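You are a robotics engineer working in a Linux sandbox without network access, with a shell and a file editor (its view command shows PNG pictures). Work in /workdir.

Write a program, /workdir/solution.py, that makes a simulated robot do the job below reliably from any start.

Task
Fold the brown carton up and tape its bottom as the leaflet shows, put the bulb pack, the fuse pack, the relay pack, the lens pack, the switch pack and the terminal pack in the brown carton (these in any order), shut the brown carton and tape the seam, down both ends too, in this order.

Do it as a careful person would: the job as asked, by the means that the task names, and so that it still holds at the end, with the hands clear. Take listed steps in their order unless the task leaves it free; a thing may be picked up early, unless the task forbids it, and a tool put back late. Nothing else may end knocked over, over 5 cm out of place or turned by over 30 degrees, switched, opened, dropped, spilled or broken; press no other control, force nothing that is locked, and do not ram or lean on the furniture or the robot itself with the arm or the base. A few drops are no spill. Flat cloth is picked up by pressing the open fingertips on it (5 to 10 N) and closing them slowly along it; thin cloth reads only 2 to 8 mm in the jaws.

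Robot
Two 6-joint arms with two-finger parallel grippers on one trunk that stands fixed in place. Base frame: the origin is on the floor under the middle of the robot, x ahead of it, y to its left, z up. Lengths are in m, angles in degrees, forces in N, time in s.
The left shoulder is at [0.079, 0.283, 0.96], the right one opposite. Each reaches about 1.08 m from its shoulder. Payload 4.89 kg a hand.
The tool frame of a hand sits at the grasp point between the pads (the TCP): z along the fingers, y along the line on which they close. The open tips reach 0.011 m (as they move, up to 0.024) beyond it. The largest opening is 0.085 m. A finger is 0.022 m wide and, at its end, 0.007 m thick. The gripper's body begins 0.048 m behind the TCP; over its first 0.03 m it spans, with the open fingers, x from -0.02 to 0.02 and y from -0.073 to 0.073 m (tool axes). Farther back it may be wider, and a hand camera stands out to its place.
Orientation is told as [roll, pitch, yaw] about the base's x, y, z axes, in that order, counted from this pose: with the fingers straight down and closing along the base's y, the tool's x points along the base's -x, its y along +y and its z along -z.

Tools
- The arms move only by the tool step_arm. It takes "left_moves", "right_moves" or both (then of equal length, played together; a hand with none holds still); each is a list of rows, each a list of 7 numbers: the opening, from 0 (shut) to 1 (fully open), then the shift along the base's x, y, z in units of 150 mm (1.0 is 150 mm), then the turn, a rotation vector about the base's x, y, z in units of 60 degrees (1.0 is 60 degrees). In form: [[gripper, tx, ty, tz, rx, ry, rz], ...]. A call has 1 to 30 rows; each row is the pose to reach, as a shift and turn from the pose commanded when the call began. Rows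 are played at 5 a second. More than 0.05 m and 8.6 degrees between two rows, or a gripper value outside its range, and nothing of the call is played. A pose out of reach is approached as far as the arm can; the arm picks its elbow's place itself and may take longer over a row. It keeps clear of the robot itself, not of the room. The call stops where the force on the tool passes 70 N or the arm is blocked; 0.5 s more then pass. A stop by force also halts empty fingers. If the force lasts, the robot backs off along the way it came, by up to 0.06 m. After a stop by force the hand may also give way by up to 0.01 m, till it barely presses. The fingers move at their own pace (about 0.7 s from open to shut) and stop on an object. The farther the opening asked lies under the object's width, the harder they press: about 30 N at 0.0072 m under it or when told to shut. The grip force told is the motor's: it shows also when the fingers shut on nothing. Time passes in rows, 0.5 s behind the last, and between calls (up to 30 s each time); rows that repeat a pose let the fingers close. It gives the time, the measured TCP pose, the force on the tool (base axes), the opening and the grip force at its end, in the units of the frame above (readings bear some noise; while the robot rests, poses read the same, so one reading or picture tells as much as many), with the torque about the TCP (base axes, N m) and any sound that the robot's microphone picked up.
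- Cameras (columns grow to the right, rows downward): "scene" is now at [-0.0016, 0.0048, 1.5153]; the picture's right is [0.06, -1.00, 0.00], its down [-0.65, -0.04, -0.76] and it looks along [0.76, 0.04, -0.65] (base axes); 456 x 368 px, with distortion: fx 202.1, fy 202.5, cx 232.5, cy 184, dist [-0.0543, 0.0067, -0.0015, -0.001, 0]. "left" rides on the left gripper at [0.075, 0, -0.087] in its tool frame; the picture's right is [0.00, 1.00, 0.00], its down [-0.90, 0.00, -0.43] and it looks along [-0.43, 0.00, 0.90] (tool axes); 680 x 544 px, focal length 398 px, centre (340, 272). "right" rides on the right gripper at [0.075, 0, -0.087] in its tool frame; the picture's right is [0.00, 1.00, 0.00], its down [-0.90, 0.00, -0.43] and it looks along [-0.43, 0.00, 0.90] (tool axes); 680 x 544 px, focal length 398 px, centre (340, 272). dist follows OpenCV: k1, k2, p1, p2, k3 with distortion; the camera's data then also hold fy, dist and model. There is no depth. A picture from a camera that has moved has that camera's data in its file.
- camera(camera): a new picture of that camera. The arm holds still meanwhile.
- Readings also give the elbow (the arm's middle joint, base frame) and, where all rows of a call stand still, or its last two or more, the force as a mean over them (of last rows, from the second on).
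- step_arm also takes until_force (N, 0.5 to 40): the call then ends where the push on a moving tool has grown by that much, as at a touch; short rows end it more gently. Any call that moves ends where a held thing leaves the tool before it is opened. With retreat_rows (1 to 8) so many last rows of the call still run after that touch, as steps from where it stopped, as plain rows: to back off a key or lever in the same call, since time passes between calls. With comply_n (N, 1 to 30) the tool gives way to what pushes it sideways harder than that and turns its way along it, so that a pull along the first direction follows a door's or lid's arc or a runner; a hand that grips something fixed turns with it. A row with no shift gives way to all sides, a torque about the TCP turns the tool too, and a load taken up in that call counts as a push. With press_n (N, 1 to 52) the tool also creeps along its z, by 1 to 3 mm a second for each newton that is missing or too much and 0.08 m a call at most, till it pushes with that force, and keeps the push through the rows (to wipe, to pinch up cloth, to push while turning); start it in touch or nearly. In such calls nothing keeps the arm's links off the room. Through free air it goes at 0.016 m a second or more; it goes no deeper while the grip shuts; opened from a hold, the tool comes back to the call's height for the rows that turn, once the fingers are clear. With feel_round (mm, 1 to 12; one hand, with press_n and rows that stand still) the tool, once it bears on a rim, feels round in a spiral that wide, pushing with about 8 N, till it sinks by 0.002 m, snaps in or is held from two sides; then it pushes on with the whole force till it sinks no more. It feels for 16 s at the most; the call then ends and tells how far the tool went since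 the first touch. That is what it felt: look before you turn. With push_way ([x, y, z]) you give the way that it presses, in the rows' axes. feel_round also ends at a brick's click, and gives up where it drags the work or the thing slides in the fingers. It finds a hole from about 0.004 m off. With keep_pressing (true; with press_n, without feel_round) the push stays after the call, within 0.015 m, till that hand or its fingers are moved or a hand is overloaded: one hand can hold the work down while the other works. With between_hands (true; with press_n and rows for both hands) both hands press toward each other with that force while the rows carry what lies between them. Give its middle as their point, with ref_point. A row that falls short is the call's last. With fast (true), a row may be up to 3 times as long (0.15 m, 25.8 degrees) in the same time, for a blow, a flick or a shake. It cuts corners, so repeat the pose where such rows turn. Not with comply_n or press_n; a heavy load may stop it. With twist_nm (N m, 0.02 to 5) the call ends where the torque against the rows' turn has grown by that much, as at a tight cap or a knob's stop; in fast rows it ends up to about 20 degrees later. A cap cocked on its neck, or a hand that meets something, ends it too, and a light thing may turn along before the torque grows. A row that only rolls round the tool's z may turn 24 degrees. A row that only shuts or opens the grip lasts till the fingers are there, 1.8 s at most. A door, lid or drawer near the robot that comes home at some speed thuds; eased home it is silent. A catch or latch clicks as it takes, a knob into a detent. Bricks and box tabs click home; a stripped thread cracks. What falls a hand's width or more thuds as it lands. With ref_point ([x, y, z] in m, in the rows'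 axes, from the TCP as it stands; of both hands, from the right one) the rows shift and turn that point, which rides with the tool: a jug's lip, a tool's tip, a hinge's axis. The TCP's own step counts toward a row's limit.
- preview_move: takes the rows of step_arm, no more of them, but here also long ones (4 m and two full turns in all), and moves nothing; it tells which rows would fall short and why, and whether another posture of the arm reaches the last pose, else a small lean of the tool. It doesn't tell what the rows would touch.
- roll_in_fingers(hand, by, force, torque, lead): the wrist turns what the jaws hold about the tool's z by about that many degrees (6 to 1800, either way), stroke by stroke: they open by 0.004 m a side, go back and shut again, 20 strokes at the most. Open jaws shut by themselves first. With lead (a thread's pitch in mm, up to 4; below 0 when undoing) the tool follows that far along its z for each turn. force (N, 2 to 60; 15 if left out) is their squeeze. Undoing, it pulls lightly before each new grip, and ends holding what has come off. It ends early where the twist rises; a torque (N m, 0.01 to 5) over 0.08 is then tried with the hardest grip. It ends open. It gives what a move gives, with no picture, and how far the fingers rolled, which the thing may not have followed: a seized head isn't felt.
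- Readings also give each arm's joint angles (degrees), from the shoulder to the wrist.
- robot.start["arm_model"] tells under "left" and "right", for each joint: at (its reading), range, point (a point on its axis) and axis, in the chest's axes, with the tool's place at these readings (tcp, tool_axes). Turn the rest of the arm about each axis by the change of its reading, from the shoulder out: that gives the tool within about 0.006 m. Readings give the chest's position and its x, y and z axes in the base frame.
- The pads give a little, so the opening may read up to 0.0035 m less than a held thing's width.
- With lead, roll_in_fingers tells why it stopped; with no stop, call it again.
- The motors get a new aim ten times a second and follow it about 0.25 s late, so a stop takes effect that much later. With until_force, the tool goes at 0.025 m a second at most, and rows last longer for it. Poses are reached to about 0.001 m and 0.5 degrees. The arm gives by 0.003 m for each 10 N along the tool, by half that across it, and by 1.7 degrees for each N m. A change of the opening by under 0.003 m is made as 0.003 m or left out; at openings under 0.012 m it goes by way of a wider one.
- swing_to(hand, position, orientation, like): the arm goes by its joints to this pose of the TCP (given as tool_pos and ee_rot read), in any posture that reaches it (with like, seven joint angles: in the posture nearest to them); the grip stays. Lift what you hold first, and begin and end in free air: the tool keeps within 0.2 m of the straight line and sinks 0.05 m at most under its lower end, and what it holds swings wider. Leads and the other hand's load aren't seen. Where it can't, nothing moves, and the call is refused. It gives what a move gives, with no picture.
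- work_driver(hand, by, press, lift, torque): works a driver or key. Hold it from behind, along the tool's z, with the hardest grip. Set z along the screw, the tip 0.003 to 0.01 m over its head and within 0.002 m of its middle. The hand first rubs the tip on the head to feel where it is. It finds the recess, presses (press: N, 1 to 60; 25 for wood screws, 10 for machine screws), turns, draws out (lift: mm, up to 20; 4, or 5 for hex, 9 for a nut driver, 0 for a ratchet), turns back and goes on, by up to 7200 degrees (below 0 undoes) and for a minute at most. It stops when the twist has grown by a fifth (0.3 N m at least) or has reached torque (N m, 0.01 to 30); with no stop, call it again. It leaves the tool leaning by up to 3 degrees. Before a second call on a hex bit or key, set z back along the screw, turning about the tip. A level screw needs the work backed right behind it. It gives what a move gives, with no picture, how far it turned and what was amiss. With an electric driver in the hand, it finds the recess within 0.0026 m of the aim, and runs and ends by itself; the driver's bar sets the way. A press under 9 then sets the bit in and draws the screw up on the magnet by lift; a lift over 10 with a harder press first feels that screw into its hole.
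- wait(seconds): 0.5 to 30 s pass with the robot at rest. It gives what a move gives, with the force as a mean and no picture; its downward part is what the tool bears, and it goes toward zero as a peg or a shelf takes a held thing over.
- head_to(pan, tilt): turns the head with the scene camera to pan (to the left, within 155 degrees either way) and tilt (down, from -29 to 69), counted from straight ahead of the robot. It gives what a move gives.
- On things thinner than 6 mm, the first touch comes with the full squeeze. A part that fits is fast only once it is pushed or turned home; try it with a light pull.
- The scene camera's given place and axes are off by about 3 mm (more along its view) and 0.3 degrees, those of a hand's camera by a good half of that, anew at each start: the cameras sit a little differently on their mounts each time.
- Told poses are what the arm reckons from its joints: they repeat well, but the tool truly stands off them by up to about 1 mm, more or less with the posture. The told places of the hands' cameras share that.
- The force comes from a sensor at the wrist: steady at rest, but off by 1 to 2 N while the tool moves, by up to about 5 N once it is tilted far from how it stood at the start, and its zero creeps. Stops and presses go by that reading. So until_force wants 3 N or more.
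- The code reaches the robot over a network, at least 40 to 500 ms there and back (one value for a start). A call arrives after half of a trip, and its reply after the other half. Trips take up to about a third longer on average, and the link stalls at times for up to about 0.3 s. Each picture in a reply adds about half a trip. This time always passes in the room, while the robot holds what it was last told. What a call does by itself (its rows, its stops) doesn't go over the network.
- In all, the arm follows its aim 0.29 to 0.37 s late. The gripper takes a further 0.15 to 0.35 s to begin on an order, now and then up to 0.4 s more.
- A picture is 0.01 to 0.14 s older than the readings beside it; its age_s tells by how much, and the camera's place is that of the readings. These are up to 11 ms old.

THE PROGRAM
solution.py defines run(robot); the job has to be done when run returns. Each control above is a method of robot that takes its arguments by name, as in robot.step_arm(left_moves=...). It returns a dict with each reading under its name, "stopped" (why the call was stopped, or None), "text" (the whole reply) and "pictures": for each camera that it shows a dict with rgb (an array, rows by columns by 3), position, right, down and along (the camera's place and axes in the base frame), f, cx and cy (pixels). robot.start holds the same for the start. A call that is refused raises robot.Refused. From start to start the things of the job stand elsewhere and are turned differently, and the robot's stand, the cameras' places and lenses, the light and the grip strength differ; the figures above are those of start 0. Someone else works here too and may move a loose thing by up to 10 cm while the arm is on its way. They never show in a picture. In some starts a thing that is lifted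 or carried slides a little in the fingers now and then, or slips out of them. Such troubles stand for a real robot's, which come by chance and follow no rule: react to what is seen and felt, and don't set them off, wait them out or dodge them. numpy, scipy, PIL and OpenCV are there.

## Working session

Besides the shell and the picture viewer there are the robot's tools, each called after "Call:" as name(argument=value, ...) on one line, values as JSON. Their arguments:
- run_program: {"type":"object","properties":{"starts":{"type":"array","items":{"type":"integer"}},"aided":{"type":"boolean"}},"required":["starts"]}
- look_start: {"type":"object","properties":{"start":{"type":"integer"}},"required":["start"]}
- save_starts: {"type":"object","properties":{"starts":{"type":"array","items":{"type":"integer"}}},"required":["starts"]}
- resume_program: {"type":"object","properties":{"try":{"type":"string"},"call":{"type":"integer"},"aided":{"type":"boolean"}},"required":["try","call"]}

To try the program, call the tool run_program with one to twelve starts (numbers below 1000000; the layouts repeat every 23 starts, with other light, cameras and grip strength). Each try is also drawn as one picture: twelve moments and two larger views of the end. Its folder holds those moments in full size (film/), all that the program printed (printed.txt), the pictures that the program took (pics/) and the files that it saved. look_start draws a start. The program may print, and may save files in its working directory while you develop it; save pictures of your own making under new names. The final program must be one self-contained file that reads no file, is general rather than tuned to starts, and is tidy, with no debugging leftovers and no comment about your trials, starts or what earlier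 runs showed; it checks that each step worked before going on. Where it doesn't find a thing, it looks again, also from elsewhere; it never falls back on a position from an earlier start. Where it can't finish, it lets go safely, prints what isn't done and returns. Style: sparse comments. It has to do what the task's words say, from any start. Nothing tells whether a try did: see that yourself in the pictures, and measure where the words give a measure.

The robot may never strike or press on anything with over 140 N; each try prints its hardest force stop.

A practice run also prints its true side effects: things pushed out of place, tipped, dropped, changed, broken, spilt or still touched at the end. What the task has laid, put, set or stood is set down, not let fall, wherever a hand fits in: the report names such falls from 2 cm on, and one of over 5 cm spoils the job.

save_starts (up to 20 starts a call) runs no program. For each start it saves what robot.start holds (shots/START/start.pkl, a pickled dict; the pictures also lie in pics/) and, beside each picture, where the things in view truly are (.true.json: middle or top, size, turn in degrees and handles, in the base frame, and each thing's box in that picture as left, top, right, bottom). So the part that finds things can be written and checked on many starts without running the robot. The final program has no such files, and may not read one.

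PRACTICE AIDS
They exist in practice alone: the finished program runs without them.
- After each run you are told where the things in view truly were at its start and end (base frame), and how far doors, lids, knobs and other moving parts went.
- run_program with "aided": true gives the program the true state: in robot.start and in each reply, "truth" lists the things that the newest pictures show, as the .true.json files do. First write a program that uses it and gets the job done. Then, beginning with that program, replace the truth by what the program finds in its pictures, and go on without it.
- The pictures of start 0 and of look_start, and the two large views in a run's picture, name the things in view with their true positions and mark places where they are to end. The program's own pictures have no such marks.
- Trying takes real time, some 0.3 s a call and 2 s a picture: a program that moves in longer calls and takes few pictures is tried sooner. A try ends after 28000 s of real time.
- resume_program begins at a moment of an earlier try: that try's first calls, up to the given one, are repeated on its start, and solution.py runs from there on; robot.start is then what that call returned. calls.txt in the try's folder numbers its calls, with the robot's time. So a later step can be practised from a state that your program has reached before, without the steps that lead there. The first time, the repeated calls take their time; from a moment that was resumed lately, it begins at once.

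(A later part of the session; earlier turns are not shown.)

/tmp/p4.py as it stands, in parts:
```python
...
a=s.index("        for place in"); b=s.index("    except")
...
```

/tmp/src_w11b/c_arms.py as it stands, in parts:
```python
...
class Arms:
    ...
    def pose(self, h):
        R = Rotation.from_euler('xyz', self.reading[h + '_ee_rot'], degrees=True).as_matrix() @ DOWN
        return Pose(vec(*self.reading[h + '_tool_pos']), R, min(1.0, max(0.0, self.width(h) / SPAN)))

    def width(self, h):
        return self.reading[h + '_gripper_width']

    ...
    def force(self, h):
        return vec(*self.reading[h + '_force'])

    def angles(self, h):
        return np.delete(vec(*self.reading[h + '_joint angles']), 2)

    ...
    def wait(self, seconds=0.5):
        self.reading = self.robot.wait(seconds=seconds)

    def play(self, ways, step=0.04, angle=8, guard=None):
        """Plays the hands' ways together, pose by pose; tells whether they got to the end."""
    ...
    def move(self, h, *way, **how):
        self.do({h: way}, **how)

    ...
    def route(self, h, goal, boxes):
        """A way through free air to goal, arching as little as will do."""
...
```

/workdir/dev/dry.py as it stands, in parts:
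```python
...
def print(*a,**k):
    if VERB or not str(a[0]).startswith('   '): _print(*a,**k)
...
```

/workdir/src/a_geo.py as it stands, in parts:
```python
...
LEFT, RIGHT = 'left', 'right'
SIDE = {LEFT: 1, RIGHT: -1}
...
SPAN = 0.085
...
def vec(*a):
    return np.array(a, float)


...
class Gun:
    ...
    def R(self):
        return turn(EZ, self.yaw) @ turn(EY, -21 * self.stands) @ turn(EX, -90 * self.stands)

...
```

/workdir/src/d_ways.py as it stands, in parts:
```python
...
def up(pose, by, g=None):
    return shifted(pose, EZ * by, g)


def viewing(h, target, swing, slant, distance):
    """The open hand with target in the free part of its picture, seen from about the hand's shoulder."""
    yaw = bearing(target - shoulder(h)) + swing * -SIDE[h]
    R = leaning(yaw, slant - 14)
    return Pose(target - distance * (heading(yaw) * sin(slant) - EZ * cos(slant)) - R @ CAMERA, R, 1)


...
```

Call:
run_program(starts=[74,75,76,77,78,79,80,81,82,83,84,85])

```text
start 74: the program ran to its end; ended at 1239 s after 500 calls; force stops 0; side effects: none; picture: runs/067_start74/film.png
truly, at the start (base frame, m): brown carton middle [0.771, -0.18, 0.722], turned -92.0 degrees; bulb pack middle [0.814, 0.171, 0.742], turned 167.0 degrees; brown carton inside top [0.729, -0.179, 0.798], turned -92.0 degrees; fuse pack middle [0.731, 0.194, 0.742], turned 162.0 degrees; relay pack middle [0.793, 0.094, 0.742], turned 166.0 degrees; lens pack middle [0.71, 0.117, 0.742], turned 169.0 degrees; switch pack middle [0.772, 0.017, 0.742], turned 163.0 degrees; terminal pack middle [0.689, 0.039, 0.742], turned 165.0 degrees; brown carton left bottom flap middle [0.69, -0.147, 0.728], turned to 0.0 degrees (shut 90.0, open 0.0); brown carton front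 bottom flap middle [0.685, -0.177, 0.722], turned to 0.0 degrees (shut 90.0, open 0.0); brown carton back bottom flap middle [0.679, -0.327, 0.731], turned to 0.0 degrees (shut 90.0, open 0.0); brown carton left wall middle [0.772, -0.15, 0.728], turned to 2.0 degrees (shut 90.0, open 0.0); brown carton back wall middle [0.765, -0.33, 0.731], turned to 178.0 degrees (shut 90.0, open 0.0); green packing tray middle [0.751, 0.105, 0.726], turned 165.0 degrees; brown carton left top flap middle [0.854, -0.153, 0.728], turned to 0.0 degrees (shut 90.0, open 0.0); brown carton front top flap middle [0.857, -0.183, 0.722], turned to 0.0 degrees (shut 90.0, open 0.0)
truly, at the end (base frame, m): brown carton middle [0.743, -0.125, 0.77], turned -47.0 degrees
truly, parts that move: brown carton left bottom flap turns from 90 (shut) to 0 (open) degrees: 0 at the start, 0 to 90.5 on the way, 89.7 at the end; brown carton front bottom flap turns from 90 (shut) to 0 (open) degrees: 0 at the start, -0.7 to 90.3 on the way, 90 at the end; brown carton back bottom flap turns from 90 (shut) to 0 (open) degrees: 0 at the start, -10.6 to 90.3 on the way, 90 at the end; brown carton left wall turns from 90 (shut) to 0 (open) degrees: 2 at the start, 2 to 135 on the way, 88.4 at the end; brown carton back wall turns from 90 (shut) to 0 (open) degrees: 178 at the start, 45 to 178 on the way, 91.6 at the end; brown carton left top flap turns from 90 (shut) to 0 (open) degrees: 0 at the start, -0.5 to 91.1 on the way, 89.8 at the end; brown carton front top flap turns from 90 (shut) to 0 (open) degrees: 0 at the start, -37.2 to 90.1 on the way, 90.1 at the end; brown carton back top flap turns from 90 (shut) to 0 (open) degrees: 0 at the start, -39.2 to 90.3 on the way, 90.2 at the end

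start 75: the program ran to its end; ended at 1643 s after 579 calls; force stops 0; side effects: none; picture: runs/067_start75/film.png
truly, at the start (base frame, m): brown carton middle [0.851, -0.299, 0.722], turned -97.0 degrees; bulb pack middle [0.969, 0.008, 0.742], turned 119.0 degrees; brown carton inside top [0.809, -0.294, 0.798], turned -97.0 degrees; fuse pack middle [0.931, 0.084, 0.742], turned 114.0 degrees; relay pack middle [0.898, -0.028, 0.742], turned 118.0 degrees; lens pack middle [0.859, 0.048, 0.742], turned 121.0 degrees; switch pack middle [0.827, -0.064, 0.742], turned 115.0 degrees; terminal pack middle [0.788, 0.012, 0.742], turned 117.0 degrees; brown carton left bottom flap middle [0.773, -0.259, 0.728], turned to 0.0 degrees (shut 90.0, open 0.0); brown carton front bottom flap middle [0.765, -0.289, 0.722], turned to 0.0 degrees (shut 90.0, open 0.0); brown carton back bottom flap middle [0.748, -0.437, 0.731], turned to 0.0 degrees (shut 90.0, open 0.0); brown carton right bottom flap middle [0.748, -0.468, 0.724], turned to -0.0 degrees (shut 90.0, open 0.0); brown carton left wall middle [0.854, -0.269, 0.728], turned to 2.0 degrees (shut 90.0, open 0.0); green packing tray middle [0.879, 0.01, 0.726], turned 117.0 degrees; brown carton back wall middle [0.833, -0.448, 0.731], turned to 178.0 degrees (shut 90.0, open 0.0)
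truly, at the end (base frame, m): brown carton middle [0.829, -0.221, 0.77], turned -43.0 degrees; brown carton back top flap middle [0.754, -0.308, 0.818], turned to 90.2 degrees (shut 90.0, open 0.0)
truly, parts that move: brown carton left bottom flap turns from 90 (shut) to 0 (open) degrees: 0 at the start, 0 to 92.3 on the way, 89.7 at the end; brown carton front bottom flap turns from 90 (shut) to 0 (open) degrees: 0 at the start, 0 to 90.3 on the way, 90 at the end; brown carton back bottom flap turns from 90 (shut) to 0 (open) degrees: 0 at the start, -19.4 to 90.3 on the way, 90 at the end; brown carton right bottom flap turns from 90 (shut) to 0 (open) degrees: -0 at the start, -1 to 92.8 on the way, 89.7 at the end; brown carton left wall turns from 90 (shut) to 0 (open) degrees: 2 at the start, 2 to 135 on the way, 88.6 at the end; brown carton back wall turns from 90 (shut) to 0 (open) degrees: 178 at the start, 45 to 178 on the way, 91.4 at the end; brown carton back top flap turns from 90 (shut) to 0 (open) degrees: 0 at the start, -41 to 90.3 on the way, 90.2 at the end; brown carton front top flap turns from 90 (shut) to 0 (open) degrees: 0 at the start, -34 to 90 on the way, 90 at the end

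start 76: the program crashed; ended at 932 s after 343 calls; force stops 0; side effects: post box1 is still touched; picture: runs/067_start76/film.png
truly, at the start (base frame, m): brown carton middle [0.85, -0.121, 0.722], turned -97.0 degrees; bulb pack middle [0.876, 0.273, 0.742], turned 172.0 degrees; brown carton inside top [0.808, -0.116, 0.798], turned -97.0 degrees; fuse pack middle [0.791, 0.288, 0.742], turned 167.0 degrees; relay pack middle [0.862, 0.194, 0.742], turned 171.0 degrees; lens pack middle [0.777, 0.209, 0.742], turned 174.0 degrees; switch pack middle [0.848, 0.115, 0.742], turned 168.0 degrees; terminal pack middle [0.763, 0.13, 0.742], turned 170.0 degrees; green packing tray middle [0.819, 0.202, 0.726], turned 170.0 degrees; brown carton back bottom flap middle [0.745, -0.259, 0.731], turned to 0.0 degrees (shut 90.0, open 0.0); brown carton right bottom flap middle [0.745, -0.29, 0.724], turned to -0.0 degrees (shut 90.0, open 0.0); brown carton front bottom flap middle [0.764, -0.111, 0.722], turned to 0.0 degrees (shut 90.0, open 0.0); brown carton left bottom flap middle [0.772, -0.081, 0.728], turned to 0.0 degrees (shut 90.0, open 0.0); brown carton back wall middle [0.831, -0.27, 0.731], turned to 178.0 degrees (shut 90.0, open 0.0)
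truly, at the end (base frame, m): brown carton middle [0.841, -0.088, 0.77], turned -49.0 degrees; bulb pack middle [0.876, 0.273, 0.742], turned 172.0 degrees; brown carton inside top [0.783, -0.138, 0.728], turned -49.0 degrees; fuse pack middle [0.801, -0.112, 0.938], turned 41.0 degrees; relay pack middle [0.794, -0.204, 0.745], turned 41.0 degrees; lens pack middle [0.844, -0.156, 0.745], turned -138.0 degrees; terminal pack middle [0.768, -0.075, 0.745], turned -139.0 degrees; brown carton front top flap middle [0.857, -0.074, 0.85], turned to -34.0 degrees (shut 90.0, open 0.0); brown carton left top flap middle [0.714, -0.059, 0.852], turned to -0.4 degrees (shut 90.0, open 0.0); brown carton right top flap middle [0.854, -0.221, 0.852], turned to -0.0 degrees (shut 90.0, open 0.0); brown carton back top flap middle [0.71, -0.206, 0.849], turned to -35.3 degrees (shut 90.0, open 0.0); brown carton left wall middle [0.714, -0.059, 0.77], turned to 88.3 degrees (shut 90.0, open 0.0); brown carton back wall middle [0.727, -0.191, 0.77], turned to 91.7 degrees (shut 90.0, open 0.0); brown carton right wall middle [0.854, -0.221, 0.77], turned to 88.3 degrees (shut 90.0, open 0.0); brown carton front bottom flap middle [0.812, -0.113, 0.722], turned to 90.0 degrees (shut 90.0, open 0.0); brown carton left bottom flap middle [0.74, -0.087, 0.725], turned to 89.7 degrees (shut 90.0, open 0.0)
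truly, parts that move: brown carton back bottom flap turns from 90 (shut) to 0 (open) degrees: 0 at the start, -14.2 to 90.3 on the way, 90 at the end; brown carton right bottom flap turns from 90 (shut) to 0 (open) degrees: -0 at the start, -0.7 to 90 on the way, 89.7 at the end; brown carton front bottom flap turns from 90 (shut) to 0 (open) degrees: 0 at the start, -0.2 to 90.3 on the way, 90 at the end; brown carton left bottom flap turns from 90 (shut) to 0 (open) degrees: 0 at the start, 0 to 90 on the way, 89.7 at the end; brown carton back wall turns from 90 (shut) to 0 (open) degrees: 178 at the start, 45 to 178 on the way, 91.7 at the end; brown carton left wall turns from 90 (shut) to 0 (open) degrees: 2 at the start, 2 to 135 on the way, 88.3 at the end; brown carton left top flap turns from 90 (shut) to 0 (open) degrees: 0 at the start, -0.4 to 0 on the way, -0.4 at the end; brown carton front top flap turns from 90 (shut) to 0 (open) degrees: 0 at the start, -34.3 to 6.6 on the way, -34 at the end
Traceback (most recent call last):
  File "solution.py", line 2221, in run
    undone, reasons = job.work()
                      ~~~~~~~~^^
  File "solution.py", line 2212, in work
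    steps[0][1]()
    ~~~~~~~~~~~^^
  File "solution.py", line 2141, in pack_up
    self.move_pack()
    ~~~~~~~~~~~~~~^^
  File "solution.py", line 2112, in move_pack
    if self.lower_pack(h, setting_plan(h, place, *grip, put)):
       ~~~~~~~~~~~~~~~^^^^^^^^^^^^^^^^^^^^^^^^^^^^^^^^^^^^^^^
  File "solution.py", line 2095, in lower_pack
    self.arrive(self.gripping(plan['hover']))
    ~~~~~~~~~~~^^^^^^^^^^^^^^^^^^^^^^^^^^^^^^
  File "solution.py", line 1419, in arrive
    there = arm_balls(h, joints(h, goal), goal, self.load[h])
  File "solution.py", line 751, in arm_balls
    parts = [link_balls(h, q), hand_balls(pose, fingers)]
             ~~~~~~~~~~^^^^^^
  File "solution.py", line 225, in link_balls
    elbow, end, first, wrist, out, _ = chain(h, q)
                                       ~~~~~^^^^^^
  File "solution.py", line 191, in chain
    ahead, across = heading(-k * q[0]), heading(90 - k * q[0])
                                 ~^^^
TypeError: 'NoneType' object is not subscriptable

start 77: the program ran to its end; ended at 1236 s after 502 calls; force stops 0; side effects: none; picture: runs/067_start77/film.png
truly, at the start (base frame, m): brown carton middle [0.812, -0.126, 0.722], turned -96.0 degrees; bulb pack middle [0.717, 0.058, 0.742], turned 9.0 degrees; brown carton inside top [0.77, -0.121, 0.798], turned -96.0 degrees; fuse pack middle [0.802, 0.069, 0.742], turned 4.0 degrees; relay pack middle [0.707, 0.138, 0.742], turned 8.0 degrees; lens pack middle [0.793, 0.148, 0.742], turned 11.0 degrees; switch pack middle [0.698, 0.217, 0.742], turned 5.0 degrees; terminal pack middle [0.783, 0.227, 0.742], turned 7.0 degrees; green packing tray middle [0.75, 0.143, 0.726], turned 7.0 degrees; brown carton back bottom flap middle [0.71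, -0.266, 0.731], turned to 0.0 degrees (shut 90.0, open 0.0); brown carton back wall middle [0.796, -0.275, 0.731], turned to 178.0 degrees (shut 90.0, open 0.0); brown carton front bottom flap middle [0.726, -0.117, 0.722], turned to 0.0 degrees (shut 90.0, open 0.0); brown carton back top flap middle [0.882, -0.284, 0.731], turned to 0.0 degrees (shut 90.0, open 0.0); brown carton left bottom flap middle [0.733, -0.087, 0.728], turned to 0.0 degrees (shut 90.0, open 0.0); brown carton left wall middle [0.815, -0.096, 0.728], turned to 2.0 degrees (shut 90.0, open 0.0); red tape gun middle [0.852, -0.486, 0.749], turned 16.0 degrees
truly, at the end (base frame, m): brown carton middle [0.796, -0.115, 0.77], turned -47.0 degrees
truly, parts that move: brown carton back bottom flap turns from 90 (shut) to 0 (open) degrees: 0 at the start, -18.5 to 90.3 on the way, 90 at the end; brown carton back wall turns from 90 (shut) to 0 (open) degrees: 178 at the start, 45 to 178 on the way, 91.5 at the end; brown carton front bottom flap turns from 90 (shut) to 0 (open) degrees: 0 at the start, 0 to 90.3 on the way, 90 at the end; brown carton back top flap turns from 90 (shut) to 0 (open) degrees: 0 at the start, -40 to 90.3 on the way, 90.2 at the end; brown carton left bottom flap turns from 90 (shut) to 0 (open) degrees: 0 at the start, 0 to 92.9 on the way, 89.7 at the end; brown carton left wall turns from 90 (shut) to 0 (open) degrees: 2 at the start, 2 to 135 on the way, 88.5 at the end; brown carton front top flap turns from 90 (shut) to 0 (open) degrees: 0 at the start, -33.6 to 90.2 on the way, 90.2 at the end; brown carton left top flap turns from 90 (shut) to 0 (open) degrees: 0 at the start, -0.3 to 90.6 on the way, 89.9 at the end

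start 78: the program ran to its end; ended at 1381 s after 532 calls; force stops 0; side effects: none; picture: runs/067_start78/film.png
truly, at the start (base frame, m): brown carton middle [0.842, -0.146, 0.722], turned -91.0 degrees; bulb pack middle [0.85, 0.233, 0.742], turned -106.0 degrees; brown carton inside top [0.8, -0.146, 0.798], turned -91.0 degrees; fuse pack middle [0.823, 0.152, 0.742], turned -111.0 degrees; relay pack middle [0.926, 0.208, 0.742], turned -107.0 degrees; lens pack middle [0.899, 0.127, 0.742], turned -104.0 degrees; switch pack middle [1.002, 0.183, 0.742], turned -110.0 degrees; terminal pack middle [0.975, 0.101, 0.742], turned -108.0 degrees; green packing tray middle [0.912, 0.167, 0.726], turned -108.0 degrees; brown carton front bottom flap middle [0.756, -0.145, 0.722], turned to 0.0 degrees (shut 90.0, open 0.0); brown carton left bottom flap middle [0.76, -0.115, 0.728], turned to 0.0 degrees (shut 90.0, open 0.0); brown carton back bottom flap middle [0.754, -0.295, 0.731], turned to 0.0 degrees (shut 90.0, open 0.0); brown carton right bottom flap middle [0.757, -0.325, 0.724], turned to -0.0 degrees (shut 90.0, open 0.0); brown carton left wall middle [0.842, -0.116, 0.728], turned to 2.0 degrees (shut 90.0, open 0.0)
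truly, at the end (base frame, m): brown carton middle [0.841, -0.073, 0.77], turned -48.0 degrees
truly, parts that move: brown carton front bottom flap turns from 90 (shut) to 0 (open) degrees: 0 at the start, -0.6 to 90.3 on the way, 90 at the end; brown carton left bottom flap turns from 90 (shut) to 0 (open) degrees: 0 at the start, 0 to 92 on the way, 89.7 at the end; brown carton back bottom flap turns from 90 (shut) to 0 (open) degrees: 0 at the start, -19.5 to 90.3 on the way, 89.9 at the end; brown carton right bottom flap turns from 90 (shut) to 0 (open) degrees: -0 at the start, -0.5 to 92.4 on the way, 89.7 at the end; brown carton left wall turns from 90 (shut) to 0 (open) degrees: 2 at the start, 2 to 135 on the way, 88.2 at the end; brown carton left top flap turns from 90 (shut) to 0 (open) degrees: 0 at the start, 0 to 91.8 on the way, 89.8 at the end; brown carton front top flap turns from 90 (shut) to 0 (open) degrees: 0 at the start, -35.5 to 90 on the way, 90 at the end; brown carton back wall turns from 90 (shut) to 0 (open) degrees: 178 at the start, 45 to 178 on the way, 91.8 at the end

start 79: the program ran to its end; ended at 1188 s after 466 calls; force stops 0; side effects: none; picture: runs/067_start79/film.png
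truly, at the start (base frame, m): brown carton middle [0.811, -0.139, 0.722], turned -114.0 degrees; bulb pack middle [0.827, 0.235, 0.742], turned 172.0 degrees; brown carton inside top [0.773, -0.122, 0.798], turned -114.0 degrees; fuse pack middle [0.743, 0.25, 0.742], turned 167.0 degrees; relay pack middle [0.813, 0.156, 0.742], turned 171.0 degrees; lens pack middle [0.728, 0.172, 0.742], turned 174.0 degrees; switch pack middle [0.798, 0.077, 0.742], turned 168.0 degrees; terminal pack middle [0.714, 0.093, 0.742], turned 170.0 degrees; green packing tray middle [0.77, 0.164, 0.726], turned 170.0 degrees; brown carton back bottom flap middle [0.672, -0.241, 0.731], turned to 0.0 degrees (shut 90.0, open 0.0); brown carton front bottom flap middle [0.733, -0.104, 0.722], turned to 0.0 degrees (shut 90.0, open 0.0); brown carton left bottom flap middle [0.748, -0.078, 0.728], turned to 0.0 degrees (shut 90.0, open 0.0); brown carton back wall middle [0.75, -0.276, 0.731], turned to 178.0 degrees (shut 90.0, open 0.0); brown carton left wall middle [0.824, -0.112, 0.728], turned to 2.0 degrees (shut 90.0, open 0.0); brown carton back top flap middle [0.829, -0.311, 0.731], turned to 0.0 degrees (shut 90.0, open 0.0); brown carton front top flap middle [0.89, -0.174, 0.722], turned to 0.0 degrees (shut 90.0, open 0.0)
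truly, at the end (base frame, m): brown carton middle [0.794, -0.086, 0.77], turned -49.0 degrees
truly, parts that move: brown carton back bottom flap turns from 90 (shut) to 0 (open) degrees: 0 at the start, -14.2 to 90.3 on the way, 89.9 at the end; brown carton front bottom flap turns from 90 (shut) to 0 (open) degrees: 0 at the start, -0.2 to 90.3 on the way, 90 at the end; brown carton left bottom flap turns from 90 (shut) to 0 (open) degrees: 0 at the start, 0 to 91.6 on the way, 89.7 at the end; brown carton back wall turns from 90 (shut) to 0 (open) degrees: 178 at the start, 45 to 178 on the way, 91.6 at the end; brown carton left wall turns from 90 (shut) to 0 (open) degrees: 2 at the start, 2 to 135 on the way, 88.4 at the end; brown carton back top flap turns from 90 (shut) to 0 (open) degrees: 0 at the start, -39.1 to 90.3 on the way, 90.2 at the end; brown carton front top flap turns from 90 (shut) to 0 (open) degrees: 0 at the start, -33.3 to 90 on the way, 89.9 at the end; brown carton left top flap turns from 90 (shut) to 0 (open) degrees: 0 at the start, -0.7 to 91.9 on the way, 89.9 at the end

start 80: the program ran to its end; ended at 1203 s after 489 calls; force stops 0; side effects: none; picture: runs/067_start80/film.png
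truly, at the start (base frame, m): brown carton middle [0.718, -0.211, 0.722], turned -78.0 degrees; bulb pack middle [0.774, 0.169, 0.742], turned 167.0 degrees; brown carton inside top [0.677, -0.22, 0.798], turned -78.0 degrees; fuse pack middle [0.691, 0.191, 0.742], turned 162.0 degrees; relay pack middle [0.753, 0.091, 0.742], turned 166.0 degrees; lens pack middle [0.67, 0.114, 0.742], turned 169.0 degrees; switch pack middle [0.732, 0.014, 0.742], turned 163.0 degrees; terminal pack middle [0.649, 0.037, 0.742], turned 165.0 degrees; brown carton left bottom flap middle [0.632, -0.198, 0.728], turned to 0.0 degrees (shut 90.0, open 0.0); brown carton front bottom flap middle [0.634, -0.229, 0.722], turned to 0.0 degrees (shut 90.0, open 0.0); brown carton left wall middle [0.712, -0.182, 0.728], turned to 2.0 degrees (shut 90.0, open 0.0); brown carton back bottom flap middle [0.664, -0.376, 0.731], turned to 0.0 degrees (shut 90.0, open 0.0); green packing tray middle [0.712, 0.103, 0.726], turned 165.0 degrees; brown carton left top flap middle [0.793, -0.165, 0.728], turned to 0.0 degrees (shut 90.0, open 0.0); brown carton back wall middle [0.749, -0.358, 0.731], turned to 178.0 degrees (shut 90.0, open 0.0); brown carton front top flap middle [0.803, -0.194, 0.722], turned to 0.0 degrees (shut 90.0, open 0.0)
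truly, at the end (base frame, m): brown carton middle [0.752, -0.145, 0.77], turned -48.0 degrees
truly, parts that move: brown carton left bottom flap turns from 90 (shut) to 0 (open) degrees: 0 at the start, 0 to 93.3 on the way, 89.7 at the end; brown carton front bottom flap turns from 90 (shut) to 0 (open) degrees: 0 at the start, -0.5 to 90.3 on the way, 90 at the end; brown carton left wall turns from 90 (shut) to 0 (open) degrees: 2 at the start, 2 to 135 on the way, 88.8 at the end; brown carton back bottom flap turns from 90 (shut) to 0 (open) degrees: 0 at the start, -19.7 to 90.3 on the way, 90 at the end; brown carton left top flap turns from 90 (shut) to 0 (open) degrees: 0 at the start, -0.3 to 91.2 on the way, 89.9 at the end; brown carton back wall turns from 90 (shut) to 0 (open) degrees: 178 at the start, 45 to 178 on the way, 91.2 at the end; brown carton front top flap turns from 90 (shut) to 0 (open) degrees: 0 at the start, -33.9 to 90 on the way, 89.9 at the end; brown carton back top flap turns from 90 (shut) to 0 (open) degrees: 0 at the start, -39 to 90.3 on the way, 90.2 at the end

start 81: the program ran to its end; ended at 1613 s after 549 calls; force stops 0; side effects: none; picture: runs/067_start81/film.png
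truly, at the start (base frame, m): brown carton middle [0.713, -0.254, 0.722], turned -86.0 degrees; bulb pack middle [0.822, -0.02, 0.742], turned 43.0 degrees; brown carton inside top [0.672, -0.257, 0.798], turned -86.0 degrees; fuse pack middle [0.887, 0.036, 0.742], turned 38.0 degrees; relay pack middle [0.77, 0.04, 0.742], turned 42.0 degrees; lens pack middle [0.835, 0.096, 0.742], turned 45.0 degrees; switch pack middle [0.717, 0.1, 0.742], turned 39.0 degrees; terminal pack middle [0.782, 0.157, 0.742], turned 41.0 degrees; brown carton left wall middle [0.711, -0.224, 0.728], turned to 2.0 degrees (shut 90.0, open 0.0); brown carton left bottom flap middle [0.629, -0.23, 0.728], turned to 0.0 degrees (shut 90.0, open 0.0); brown carton front bottom flap middle [0.627, -0.261, 0.722], turned to 0.0 degrees (shut 90.0, open 0.0); brown carton left top flap middle [0.793, -0.218, 0.728], turned to 0.0 degrees (shut 90.0, open 0.0); brown carton back wall middle [0.725, -0.404, 0.731], turned to 178.0 degrees (shut 90.0, open 0.0); brown carton front top flap middle [0.8, -0.248, 0.722], turned to 0.0 degrees (shut 90.0, open 0.0); brown carton back bottom flap middle [0.639, -0.41, 0.731], turned to 0.0 degrees (shut 90.0, open 0.0); brown carton back top flap middle [0.811, -0.397, 0.731], turned to 0.0 degrees (shut 90.0, open 0.0)
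truly, at the end (base frame, m): brown carton middle [0.74, -0.068, 0.77], turned -48.0 degrees
truly, parts that move: brown carton left wall turns from 90 (shut) to 0 (open) degrees: 2 at the start, 2 to 135 on the way, 88.9 at the end; brown carton left bottom flap turns from 90 (shut) to 0 (open) degrees: 0 at the start, 0 to 90.1 on the way, 89.7 at the end; brown carton front bottom flap turns from 90 (shut) to 0 (open) degrees: 0 at the start, -0.5 to 90.3 on the way, 90 at the end; brown carton left top flap turns from 90 (shut) to 0 (open) degrees: 0 at the start, -0.2 to 92.5 on the way, 89.9 at the end; brown carton back wall turns from 90 (shut) to 0 (open) degrees: 178 at the start, 45 to 178 on the way, 91.1 at the end; brown carton front top flap turns from 90 (shut) to 0 (open) degrees: 0 at the start, -35.9 to 90.3 on the way, 90.2 at the end; brown carton back bottom flap turns from 90 (shut) to 0 (open) degrees: 0 at the start, -19.8 to 90.3 on the way, 90 at the end; brown carton back top flap turns from 90 (shut) to 0 (open) degrees: 0 at the start, -40.1 to 90.3 on the way, 90.2 at the end

start 82: the program ran to its end; ended at 1245 s after 475 calls; force stops 0; side effects: none; picture: runs/067_start82/film.png
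truly, at the start (base frame, m): brown carton middle [0.768, -0.079, 0.722], turned -45.0 degrees; bulb pack middle [0.763, 0.296, 0.742], turned -104.0 degrees; brown carton inside top [0.738, -0.109, 0.798], turned -45.0 degrees; fuse pack middle [0.738, 0.214, 0.742], turned -109.0 degrees; relay pack middle [0.839, 0.274, 0.742], turned -105.0 degrees; lens pack middle [0.815, 0.191, 0.742], turned -102.0 degrees; switch pack middle [0.916, 0.251, 0.742], turned -108.0 degrees; terminal pack middle [0.892, 0.169, 0.742], turned -106.0 degrees; brown carton left bottom flap middle [0.689, -0.117, 0.728], turned to 0.0 degrees (shut 90.0, open 0.0); brown carton front bottom flap middle [0.707, -0.141, 0.722], turned to 0.0 degrees (shut 90.0, open 0.0); brown carton left wall middle [0.746, -0.058, 0.728], turned to 2.0 degrees (shut 90.0, open 0.0); brown carton back bottom flap middle [0.814, -0.246, 0.731], turned to 0.0 degrees (shut 90.0, open 0.0)
truly, at the end (base frame, m): brown carton middle [0.792, -0.079, 0.77], turned -49.0 degrees
truly, parts that move: brown carton left bottom flap turns from 90 (shut) to 0 (open) degrees: 0 at the start, -0.1 to 91.1 on the way, 89.7 at the end; brown carton front bottom flap turns from 90 (shut) to 0 (open) degrees: 0 at the start, -0.4 to 90.3 on the way, 90 at the end; brown carton left wall turns from 90 (shut) to 0 (open) degrees: 2 at the start, 2 to 135 on the way, 88.4 at the end; brown carton back bottom flap turns from 90 (shut) to 0 (open) degrees: 0 at the start, -14.1 to 90.3 on the way, 89.9 at the end; brown carton left top flap turns from 90 (shut) to 0 (open) degrees: 0 at the start, -0.4 to 91.5 on the way, 89.9 at the end; brown carton front top flap turns from 90 (shut) to 0 (open) degrees: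 0 at the start, -35.4 to 90.2 on the way, 90.2 at the end; brown carton back wall turns from 90 (shut) to 0 (open) degrees: 178 at the start, 45 to 178 on the way, 91.6 at the end; brown carton back top flap turns from 90 (shut) to 0 (open) degrees: 0 at the start, -39.3 to 90.3 on the way, 90.2 at the end

start 83: the program ran to its end; ended at 1414 s after 537 calls; force stops 0; side effects: none; picture: runs/067_start83/film.png
truly, at the start (base frame, m): brown carton middle [0.865, -0.181, 0.722], turned -83.0 degrees; bulb pack middle [0.807, 0.175, 0.742], turned -108.0 degrees; brown carton inside top [0.823, -0.186, 0.798], turned -83.0 degrees; fuse pack middle [0.778, 0.094, 0.742], turned -113.0 degrees; relay pack middle [0.882, 0.148, 0.742], turned -109.0 degrees; lens pack middle [0.853, 0.067, 0.742], turned -106.0 degrees; switch pack middle [0.957, 0.12, 0.742], turned -112.0 degrees; terminal pack middle [0.928, 0.04, 0.742], turned -110.0 degrees; green packing tray middle [0.867, 0.107, 0.726], turned -110.0 degrees; brown carton front bottom flap middle [0.779, -0.192, 0.722], turned to 0.0 degrees (shut 90.0, open 0.0); brown carton left bottom flap middle [0.78, -0.161, 0.728], turned to 0.0 degrees (shut 90.0, open 0.0); brown carton back bottom flap middle [0.798, -0.34, 0.731], turned to 0.0 degrees (shut 90.0, open 0.0)
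truly, at the end (base frame, m): brown carton middle [0.806, -0.122, 0.77], turned -38.0 degrees
truly, parts that move: brown carton front bottom flap turns from 90 (shut) to 0 (open) degrees: 0 at the start, 0 to 90.3 on the way, 90 at the end; brown carton left bottom flap turns from 90 (shut) to 0 (open) degrees: 0 at the start, -0.2 to 93.7 on the way, 89.7 at the end; brown carton back bottom flap turns from 90 (shut) to 0 (open) degrees: 0 at the start, -20.1 to 90.3 on the way, 90 at the end; brown carton left wall turns from 90 (shut) to 0 (open) degrees: 2 at the start, 2 to 135 on the way, 88.7 at the end; brown carton left top flap turns from 90 (shut) to 0 (open) degrees: 0 at the start, -1.7 to 91.8 on the way, 89.9 at the end; brown carton front top flap turns from 90 (shut) to 0 (open) degrees: 0 at the start, -48.8 to 90.2 on the way, 90.2 at the end; brown carton back wall turns from 90 (shut) to 0 (open) degrees: 178 at the start, 45 to 178 on the way, 91.3 at the end; brown carton right bottom flap turns from 90 (shut) to 0 (open) degrees: -0 at the start, -1.4 to 93.5 on the way, 89.7 at the end

start 84: the program ran to its end; ended at 1612 s after 645 calls; force stops 0; side effects: none; picture: runs/067_start84/film.png
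truly, at the start (base frame, m): bulb pack middle [0.872, 0.089, 0.742], turned 100.0 degrees; brown carton inside top [0.724, -0.126, 0.798], turned -93.0 degrees; fuse pack middle [0.86, 0.174, 0.742], turned 95.0 degrees; relay pack middle [0.793, 0.078, 0.742], turned 99.0 degrees; lens pack middle [0.781, 0.163, 0.742], turned 102.0 degrees; switch pack middle [0.714, 0.067, 0.742], turned 96.0 degrees; terminal pack middle [0.702, 0.153, 0.742], turned 98.0 degrees; brown carton back bottom flap middle [0.673, -0.274, 0.731], turned to 0.0 degrees (shut 90.0, open 0.0); brown carton front bottom flap middle [0.68, -0.124, 0.722], turned to 0.0 degrees (shut 90.0, open 0.0); brown carton left bottom flap middle [0.685, -0.094, 0.728], turned to 0.0 degrees (shut 90.0, open 0.0); brown carton back wall middle [0.759, -0.278, 0.731], turned to 178.0 degrees (shut 90.0, open 0.0); brown carton left wall middle [0.767, -0.098, 0.728], turned to 2.0 degrees (shut 90.0, open 0.0); green packing tray middle [0.787, 0.121, 0.726], turned 98.0 degrees; brown carton back top flap middle [0.845, -0.282, 0.731], turned to 0.0 degrees (shut 90.0, open 0.0)
truly, at the end (base frame, m): brown carton middle [0.746, -0.116, 0.77], turned -48.0 degrees
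truly, parts that move: brown carton back bottom flap turns from 90 (shut) to 0 (open) degrees: 0 at the start, -19.5 to 90.3 on the way, 90 at the end; brown carton front bottom flap turns from 90 (shut) to 0 (open) degrees: 0 at the start, -0.7 to 90.3 on the way, 90 at the end; brown carton left bottom flap turns from 90 (shut) to 0 (open) degrees: 0 at the start, -0.1 to 90.3 on the way, 89.7 at the end; brown carton back wall turns from 90 (shut) to 0 (open) degrees: 178 at the start, 45 to 178 on the way, 91.6 at the end; brown carton left wall turns from 90 (shut) to 0 (open) degrees: 2 at the start, 2 to 135 on the way, 88.4 at the end; brown carton back top flap turns from 90 (shut) to 0 (open) degrees: 0 at the start, -40.7 to 90.3 on the way, 90.3 at the end; brown carton left top flap turns from 90 (shut) to 0 (open) degrees: 0 at the start, -0.1 to 91 on the way, 90 at the end; brown carton front top flap turns from 90 (shut) to 0 (open) degrees: 0 at the start, -34.7 to 90.3 on the way, 90.3 at the end

start 85: the program ran to its end; ended at 1302 s after 513 calls; force stops 0; side effects: none; picture: runs/067_start85/film.png
truly, at the start (base frame, m): bulb pack middle [0.954, -0.008, 0.742], turned 87.0 degrees; brown carton inside top [0.826, -0.223, 0.798], turned -97.0 degrees; fuse pack middle [0.961, 0.078, 0.742], turned 82.0 degrees; relay pack middle [0.874, -0.002, 0.742], turned 86.0 degrees; lens pack middle [0.881, 0.084, 0.742], turned 89.0 degrees; switch pack middle [0.794, 0.005, 0.742], turned 83.0 degrees; terminal pack middle [0.801, 0.091, 0.742], turned 85.0 degrees; brown carton back bottom flap middle [0.763, -0.366, 0.731], turned to 0.0 degrees (shut 90.0, open 0.0); brown carton right bottom flap middle [0.763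, -0.396, 0.724], turned to -0.0 degrees (shut 90.0, open 0.0); brown carton front bottom flap middle [0.782, -0.217, 0.722], turned to 0.0 degrees (shut 90.0, open 0.0); brown carton left bottom flap middle [0.79, -0.188, 0.728], turned to 0.0 degrees (shut 90.0, open 0.0); brown carton back wall middle [0.849, -0.377, 0.731], turned to 178.0 degrees (shut 90.0, open 0.0); brown carton left wall middle [0.872, -0.199, 0.728], turned to 2.0 degrees (shut 90.0, open 0.0)
truly, at the end (base frame, m): brown carton middle [0.839, -0.167, 0.77], turned -48.0 degrees
truly, parts that move: brown carton back bottom flap turns from 90 (shut) to 0 (open) degrees: 0 at the start, -19.8 to 90.3 on the way, 90 at the end; brown carton right bottom flap turns from 90 (shut) to 0 (open) degrees: -0 at the start, -1 to 90 on the way, 89.7 at the end; brown carton front bottom flap turns from 90 (shut) to 0 (open) degrees: 0 at the start, -0.6 to 90.3 on the way, 90 at the end; brown carton left bottom flap turns from 90 (shut) to 0 (open) degrees: 0 at the start, -0.1 to 90.5 on the way, 89.7 at the end; brown carton back wall turns from 90 (shut) to 0 (open) degrees: 178 at the start, 45 to 178 on the way, 91.4 at the end; brown carton left wall turns from 90 (shut) to 0 (open) degrees: 2 at the start, 2 to 135 on the way, 88.6 at the end; brown carton back top flap turns from 90 (shut) to 0 (open) degrees: 0 at the start, -40.2 to 90.3 on the way, 90.2 at the end; brown carton front top flap turns from 90 (shut) to 0 (open) degrees: 0 at the start, -35.5 to 90.1 on the way, 90 at the end
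```

```bash
cd /workdir && cp solution.py /tmp/sol_067.py && ls runs/067_start76 | head; tail -14 runs/067_start76/calls.txt | cut -c1-200; ls runs/067_start76/pics | tail -8; for s in 74 75 77 78 79 80 81 82 83 84 85; do echo $s $(wc -c < runs/067_start$s/printed.txt); done | tr '\n' ';'
```

```text
calls.txt
film
film.png
pics
printed.txt
solution.py
330 884.4 s step_arm
331 888.6 s step_arm
332 890.8 s step_arm
333 893.7 s step_arm
334 894.9 s step_arm
335 896.7 s step_arm
336 898.6 s step_arm
337 900.4 s step_arm
338 907.3 s step_arm
339 915.8 s step_arm
340 918.7 s step_arm
341 920.7 s step_arm
342 929.2 s step_arm
343 932.0 s step_arm
354_right.json
354_right.png
360_left.json
360_left.png
375_left.json
375_left.png
379_left.json
379_left.png
74 0;75 0;77 0;78 0;79 0;80 0;81 0;82 0;83 0;84 0;85 0;
```

View /workdir/runs/067_start76/film.png

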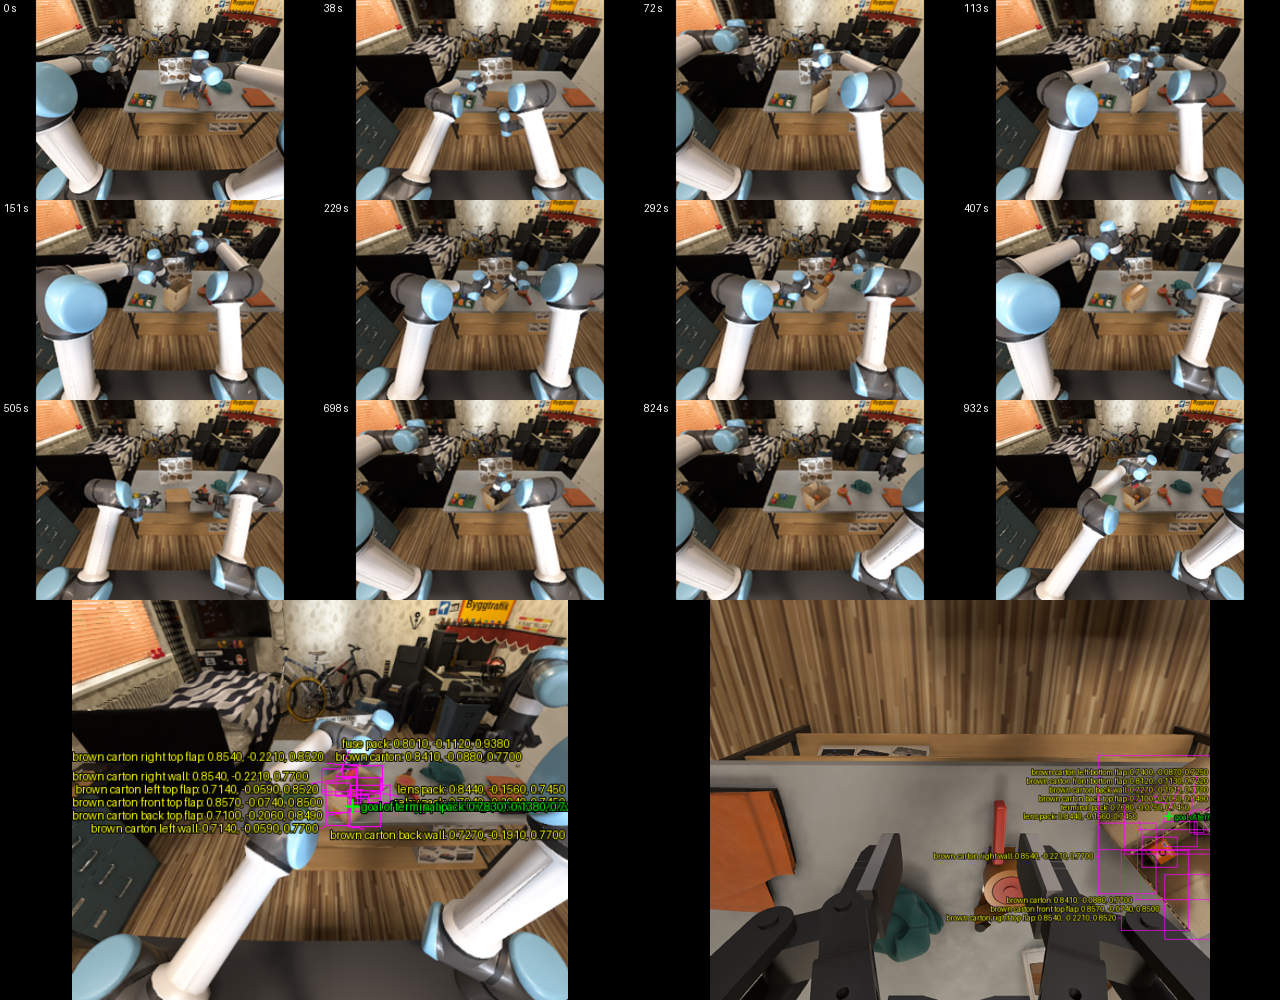

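```bash
cd /workdir && cat > dev/e38.py <<'EOF'
def script(job):
    np.set_printoptions(precision=4,suppress=True)
    h=LEFT; job.aim[h]=job.aim[h]._replace(g=(0.042-0.0013)/SPAN); a=job.aim[h]
    _print('start',a.p,a.R[:,2],a.R[:,0],job.angles(h),job.width(h),job.force(h))
    job.play({h:[up(a,-0.1964)]},step=0.02,guard=8)
    _print(job.reading['stopped'],job.pose(h).p,job.angles(h),job.force(h),job.reading['left_moment'])
    job.wait(); _print(job.force(h),job.reading['left_moment'])
    job.move(RIGHT,*job.route(RIGHT,viewing(RIGHT,vec(.79,-.12,.8),0,40,.38),[]))
    from PIL import Image
    Image.fromarray(np.hstack([job.robot.camera(camera=c)['pictures'][c]['rgb'] for c in SIDE])).save('m.png')
EOF
dev/build dev/e38.py
python3 - <<'EOF'
import re
for s in (75,81,83,84,85,77):
    L=[l.split() for l in open('/workdir/runs/067_start%d/calls.txt'%s) if l[0].isdigit()]
    print(s,''.join({'step_arm':'.','wait':'w','camera':'C'}.get(l[3],'?') for l in L)[:700])
EOF
```

```text
2452 lines
75 ..wCC.wC.....wCC..wCC................wCC..wCC........wCC...wCC.....wCC..wCC.........w...w.w.wC..wC.wC....wC..wC.w.w.w.w.w..w.w.w..w.w.w...w.w.w.w.w...........wCC...wCC.w.w.w.w.w.w.......wCC...wCC.w.w.w.w.w.w.w........wCC...wC........wCC..wCC....wCC..wC....wC...........wC..wC.............wC...wC............wC....wC...........wC...wC............wC....wC............wC...wC............wC....wC...........wC...wC...........wC....wC............wC...wCC....wC...wCC.....wCC...wCC.....wCC..wCC.........w...w.w.wC..wC.wC....wC..wC.w.w.w.w.w..w.w.w..w.w.w.w...w.w.w.w............wCC....
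81 ..wCC...wCC...............wCC..wCC........wCC...wCC....wCC..wCC..........w...w.w.wC..wC..wC....wC..wC.w.w.w.w.w..w.w.w..w.w.w...w.w.w............wCC...wCC.w.w.w.w.w.......wCC....wCC.w.w.w.w.w.w.......wCC..wC.......wCC..wCC....wCC...wC....wC.....wC...wC....wC.............wC...wC.............wC...wC..........wC...wC..........wC...wC..........wC...wC..........wC...wC..........wC..wCC...wC..wCC....wCC...wCC.........w...w.w.wC..wC.....wCC...wC.......wC...wCC..w...w.w.wC..wC..wC....wC..wC.w.w.w.w.w.w..w.w.w..w.w.w.w...w.w.w.......wCC..wC........wC..
83 ..wCC...wCC.................wCC..wCC.........wCC...wCC....wCC...wCC.....wCC..wCC.........w...w.w.wC..wC..wC....wC..wC.w.w.w.w..w.w.w..w.w.w...w.w.w.w............wCC...wCC.w.w.w.w.w.w.......wCC....wCC.w.w.w.w.w.w.w.......wCC..wC.......wCC..wCC....wCC..wC....wC.........wC..wC......................wCC..wC..wC............wC..wC..........wC...wC..........wC..wC..........wC...wC...........wC...wC..........wC....wCC...wC..wCC.....wCC...wCC.....wCC...wCC.........w...w.w.wC..wC..wC....wC..wC.w.w.w..w.w.w.w..w.w.w.w...w.w.w............wCC...
84 ..wCC...wCC...............wCC..wCC........wCC...wCC....wCC..wCC.........w...w.w.wC..wC..wC....wC......wCC...wC......wC........wC...wCC..w...w.w.wC..wC..wC....wC......wCC...wC.wC....wC.wC.wC.......wC.wC.wC.wC....wC....wC.wC.........wC...wCC..w...w.w.wC..wC..wC....wC..wC.w.w.w.w.w..w.w.w.w..w.w.w...w.w.......wCC..wC........wC...wCC.w.w.w.w.w.w.w.......wCC....wCC.w.w.w.w.w.w.......wCC..wC.......wCC..wCC....wCC..wC....wC...........wC..wC............wC...wC............wC...wC............wC...wC............wC..wC............wC...wCC...wC..wCC....wCC...wCC.........w...w.w.wC..wC..wC....wC..wC.w.w.w.w.w..w.w.w.w.w.w.w.w...w.w.w............wCC...
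85 ..wCC.wC.....wCC...wCC................wCC..wCC.........wCC...wCC....wCC...wCC.....wCC..wCC.........w...w.w.wC..wC.wC....wC..wC.w.w.w.w.w.w..w.w.w..w.w.w...w.w...........wCC...wCC.w.w.w.w.w.w.......wCC....wCC.w.w.w.w.w.w.......wCC..wC.......wCC..wCC....wCC..wC....wC.........wC..wC...........wC...wC..........wC...wC.........wC....wC...........wC....wC.........wC...wC.........wC....wC..........wC..wCC...wC...wCC.....wCC..wCC.........w...w.w.wC..wC.wC....wC..wC.w.w.w.w.w.w..w.w.w..w.w.w.w...w.w............wCC...
77 ..wCC...wCC...............wCC..wCC........wCC...wCC....wCC...wCC.....wCC..wCC.........w...w.w.wC..wC..wC....wC..wC.w.w.w..w.w.w.w.w.w.w.w.w..w.w.w...w.w.w.w.......wCC..wC........wC...wCC.w.w.w.w.w.w.......wCC....wCC.w.w.w.w.w.w........wCC..wC.......wCC..wCC....wCC..wC...wC...........wC..wC............wC..wC............wC...wC............wC...wC............wC...wC............wC...wCC...wC..wCC.....wCC...wCC.........w...w.w.wC..wC..wC....wC..wC.w.w.w.w.w..w.w.w.w..w.w.w.w...w.w.w.w............wCC...
```

Call:
resume_program(try="067_start76", call=338)

```text
start 76: the program ran to its end; ended at 923 s after 3 calls; force stops 0; side effects: post box1 is still touched; picture: runs/068_start76/film.png
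truly, at the start (base frame, m): brown carton middle [0.85, -0.121, 0.722], turned -97.0 degrees; bulb pack middle [0.876, 0.273, 0.742], turned 172.0 degrees; brown carton inside top [0.808, -0.116, 0.798], turned -97.0 degrees; fuse pack middle [0.791, 0.288, 0.742], turned 167.0 degrees; relay pack middle [0.862, 0.194, 0.742], turned 171.0 degrees; lens pack middle [0.777, 0.209, 0.742], turned 174.0 degrees; switch pack middle [0.848, 0.115, 0.742], turned 168.0 degrees; terminal pack middle [0.763, 0.13, 0.742], turned 170.0 degrees; green packing tray middle [0.819, 0.202, 0.726], turned 170.0 degrees; brown carton back bottom flap middle [0.745, -0.259, 0.731], turned to 0.0 degrees (shut 90.0, open 0.0); brown carton right bottom flap middle [0.745, -0.29, 0.724], turned to -0.0 degrees (shut 90.0, open 0.0); brown carton front bottom flap middle [0.764, -0.111, 0.722], turned to 0.0 degrees (shut 90.0, open 0.0); brown carton left bottom flap middle [0.772, -0.081, 0.728], turned to 0.0 degrees (shut 90.0, open 0.0); brown carton back wall middle [0.831, -0.27, 0.731], turned to 178.0 degrees (shut 90.0, open 0.0)
truly, at the end (base frame, m): brown carton middle [0.841, -0.088, 0.77], turned -49.0 degrees; bulb pack middle [0.876, 0.273, 0.742], turned 172.0 degrees; brown carton inside top [0.783, -0.138, 0.728], turned -49.0 degrees; fuse pack middle [0.806, -0.117, 0.76], turned 41.0 degrees; relay pack middle [0.794, -0.204, 0.745], turned 41.0 degrees; lens pack middle [0.844, -0.156, 0.745], turned -138.0 degrees; switch pack middle [0.719, -0.116, 0.745], turned 38.0 degrees; terminal pack middle [0.768, -0.075, 0.745], turned -139.0 degrees; brown carton front bottom flap middle [0.812, -0.113, 0.722], turned to 90.0 degrees (shut 90.0, open 0.0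); brown carton back bottom flap middle [0.756, -0.166, 0.722], turned to 90.0 degrees (shut 90.0, open 0.0); brown carton left bottom flap middle [0.74, -0.087, 0.725], turned to 89.7 degrees (shut 90.0, open 0.0); brown carton right bottom flap middle [0.828, -0.192, 0.725], turned to 89.7 degrees (shut 90.0, open 0.0); brown carton front top flap middle [0.857, -0.074, 0.85], turned to -34.1 degrees (shut 90.0, open 0.0); brown carton back wall middle [0.727, -0.191, 0.77], turned to 91.7 degrees (shut 90.0, open 0.0); brown carton left wall middle [0.714, -0.059, 0.77], turned to 88.3 degrees (shut 90.0, open 0.0); brown carton right wall middle [0.854, -0.221, 0.77], turned to 88.3 degrees (shut 90.0, open 0.0)
truly, parts that move: brown carton back bottom flap turns from 90 (shut) to 0 (open) degrees: 0 at the start, -14.2 to 90.3 on the way, 90 at the end; brown carton right bottom flap turns from 90 (shut) to 0 (open) degrees: -0 at the start, -0.7 to 90 on the way, 89.7 at the end; brown carton front bottom flap turns from 90 (shut) to 0 (open) degrees: 0 at the start, -0.2 to 90.3 on the way, 90 at the end; brown carton left bottom flap turns from 90 (shut) to 0 (open) degrees: 0 at the start, 0 to 90 on the way, 89.7 at the end; brown carton back wall turns from 90 (shut) to 0 (open) degrees: 178 at the start, 45 to 178 on the way, 91.7 at the end; brown carton left wall turns from 90 (shut) to 0 (open) degrees: 2 at the start, 2 to 135 on the way, 88.3 at the end; brown carton left top flap turns from 90 (shut) to 0 (open) degrees: 0 at the start, -0.4 to 0 on the way, -0.4 at the end; brown carton front top flap turns from 90 (shut) to 0 (open) degrees: 0 at the start, -34.3 to 6.9 on the way, -34.1 at the end
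start [ 0.8012 -0.1205  0.9566] [ 0.3315  0.2892 -0.898 ] [0.6767 0.5903 0.4399] [  34.2   73.     5.6   85.6  115.2 -106.3] 0.0416 [-1.  -1.4 -0.5]
stopped in row 10 (left hand): the force on the tool changed by as much as was asked; the commanded pose now lies on the row's line, as far along as the tool got [ 0.8021 -0.1207  0.7789] [  34.1   74.4   29.1  110.8  115.  -106.4] [-0.7 -2.2  0.6] [0.23, -0.04, 0.08]
[-1.7 -1.8  2.5] [0.2, -0.17, 0.05]
!! #3 Failed('a hand fell short') ['move:886', 'do:883']
FAILED #3 Failed('a hand fell short') ['move:886', 'do:883']
```

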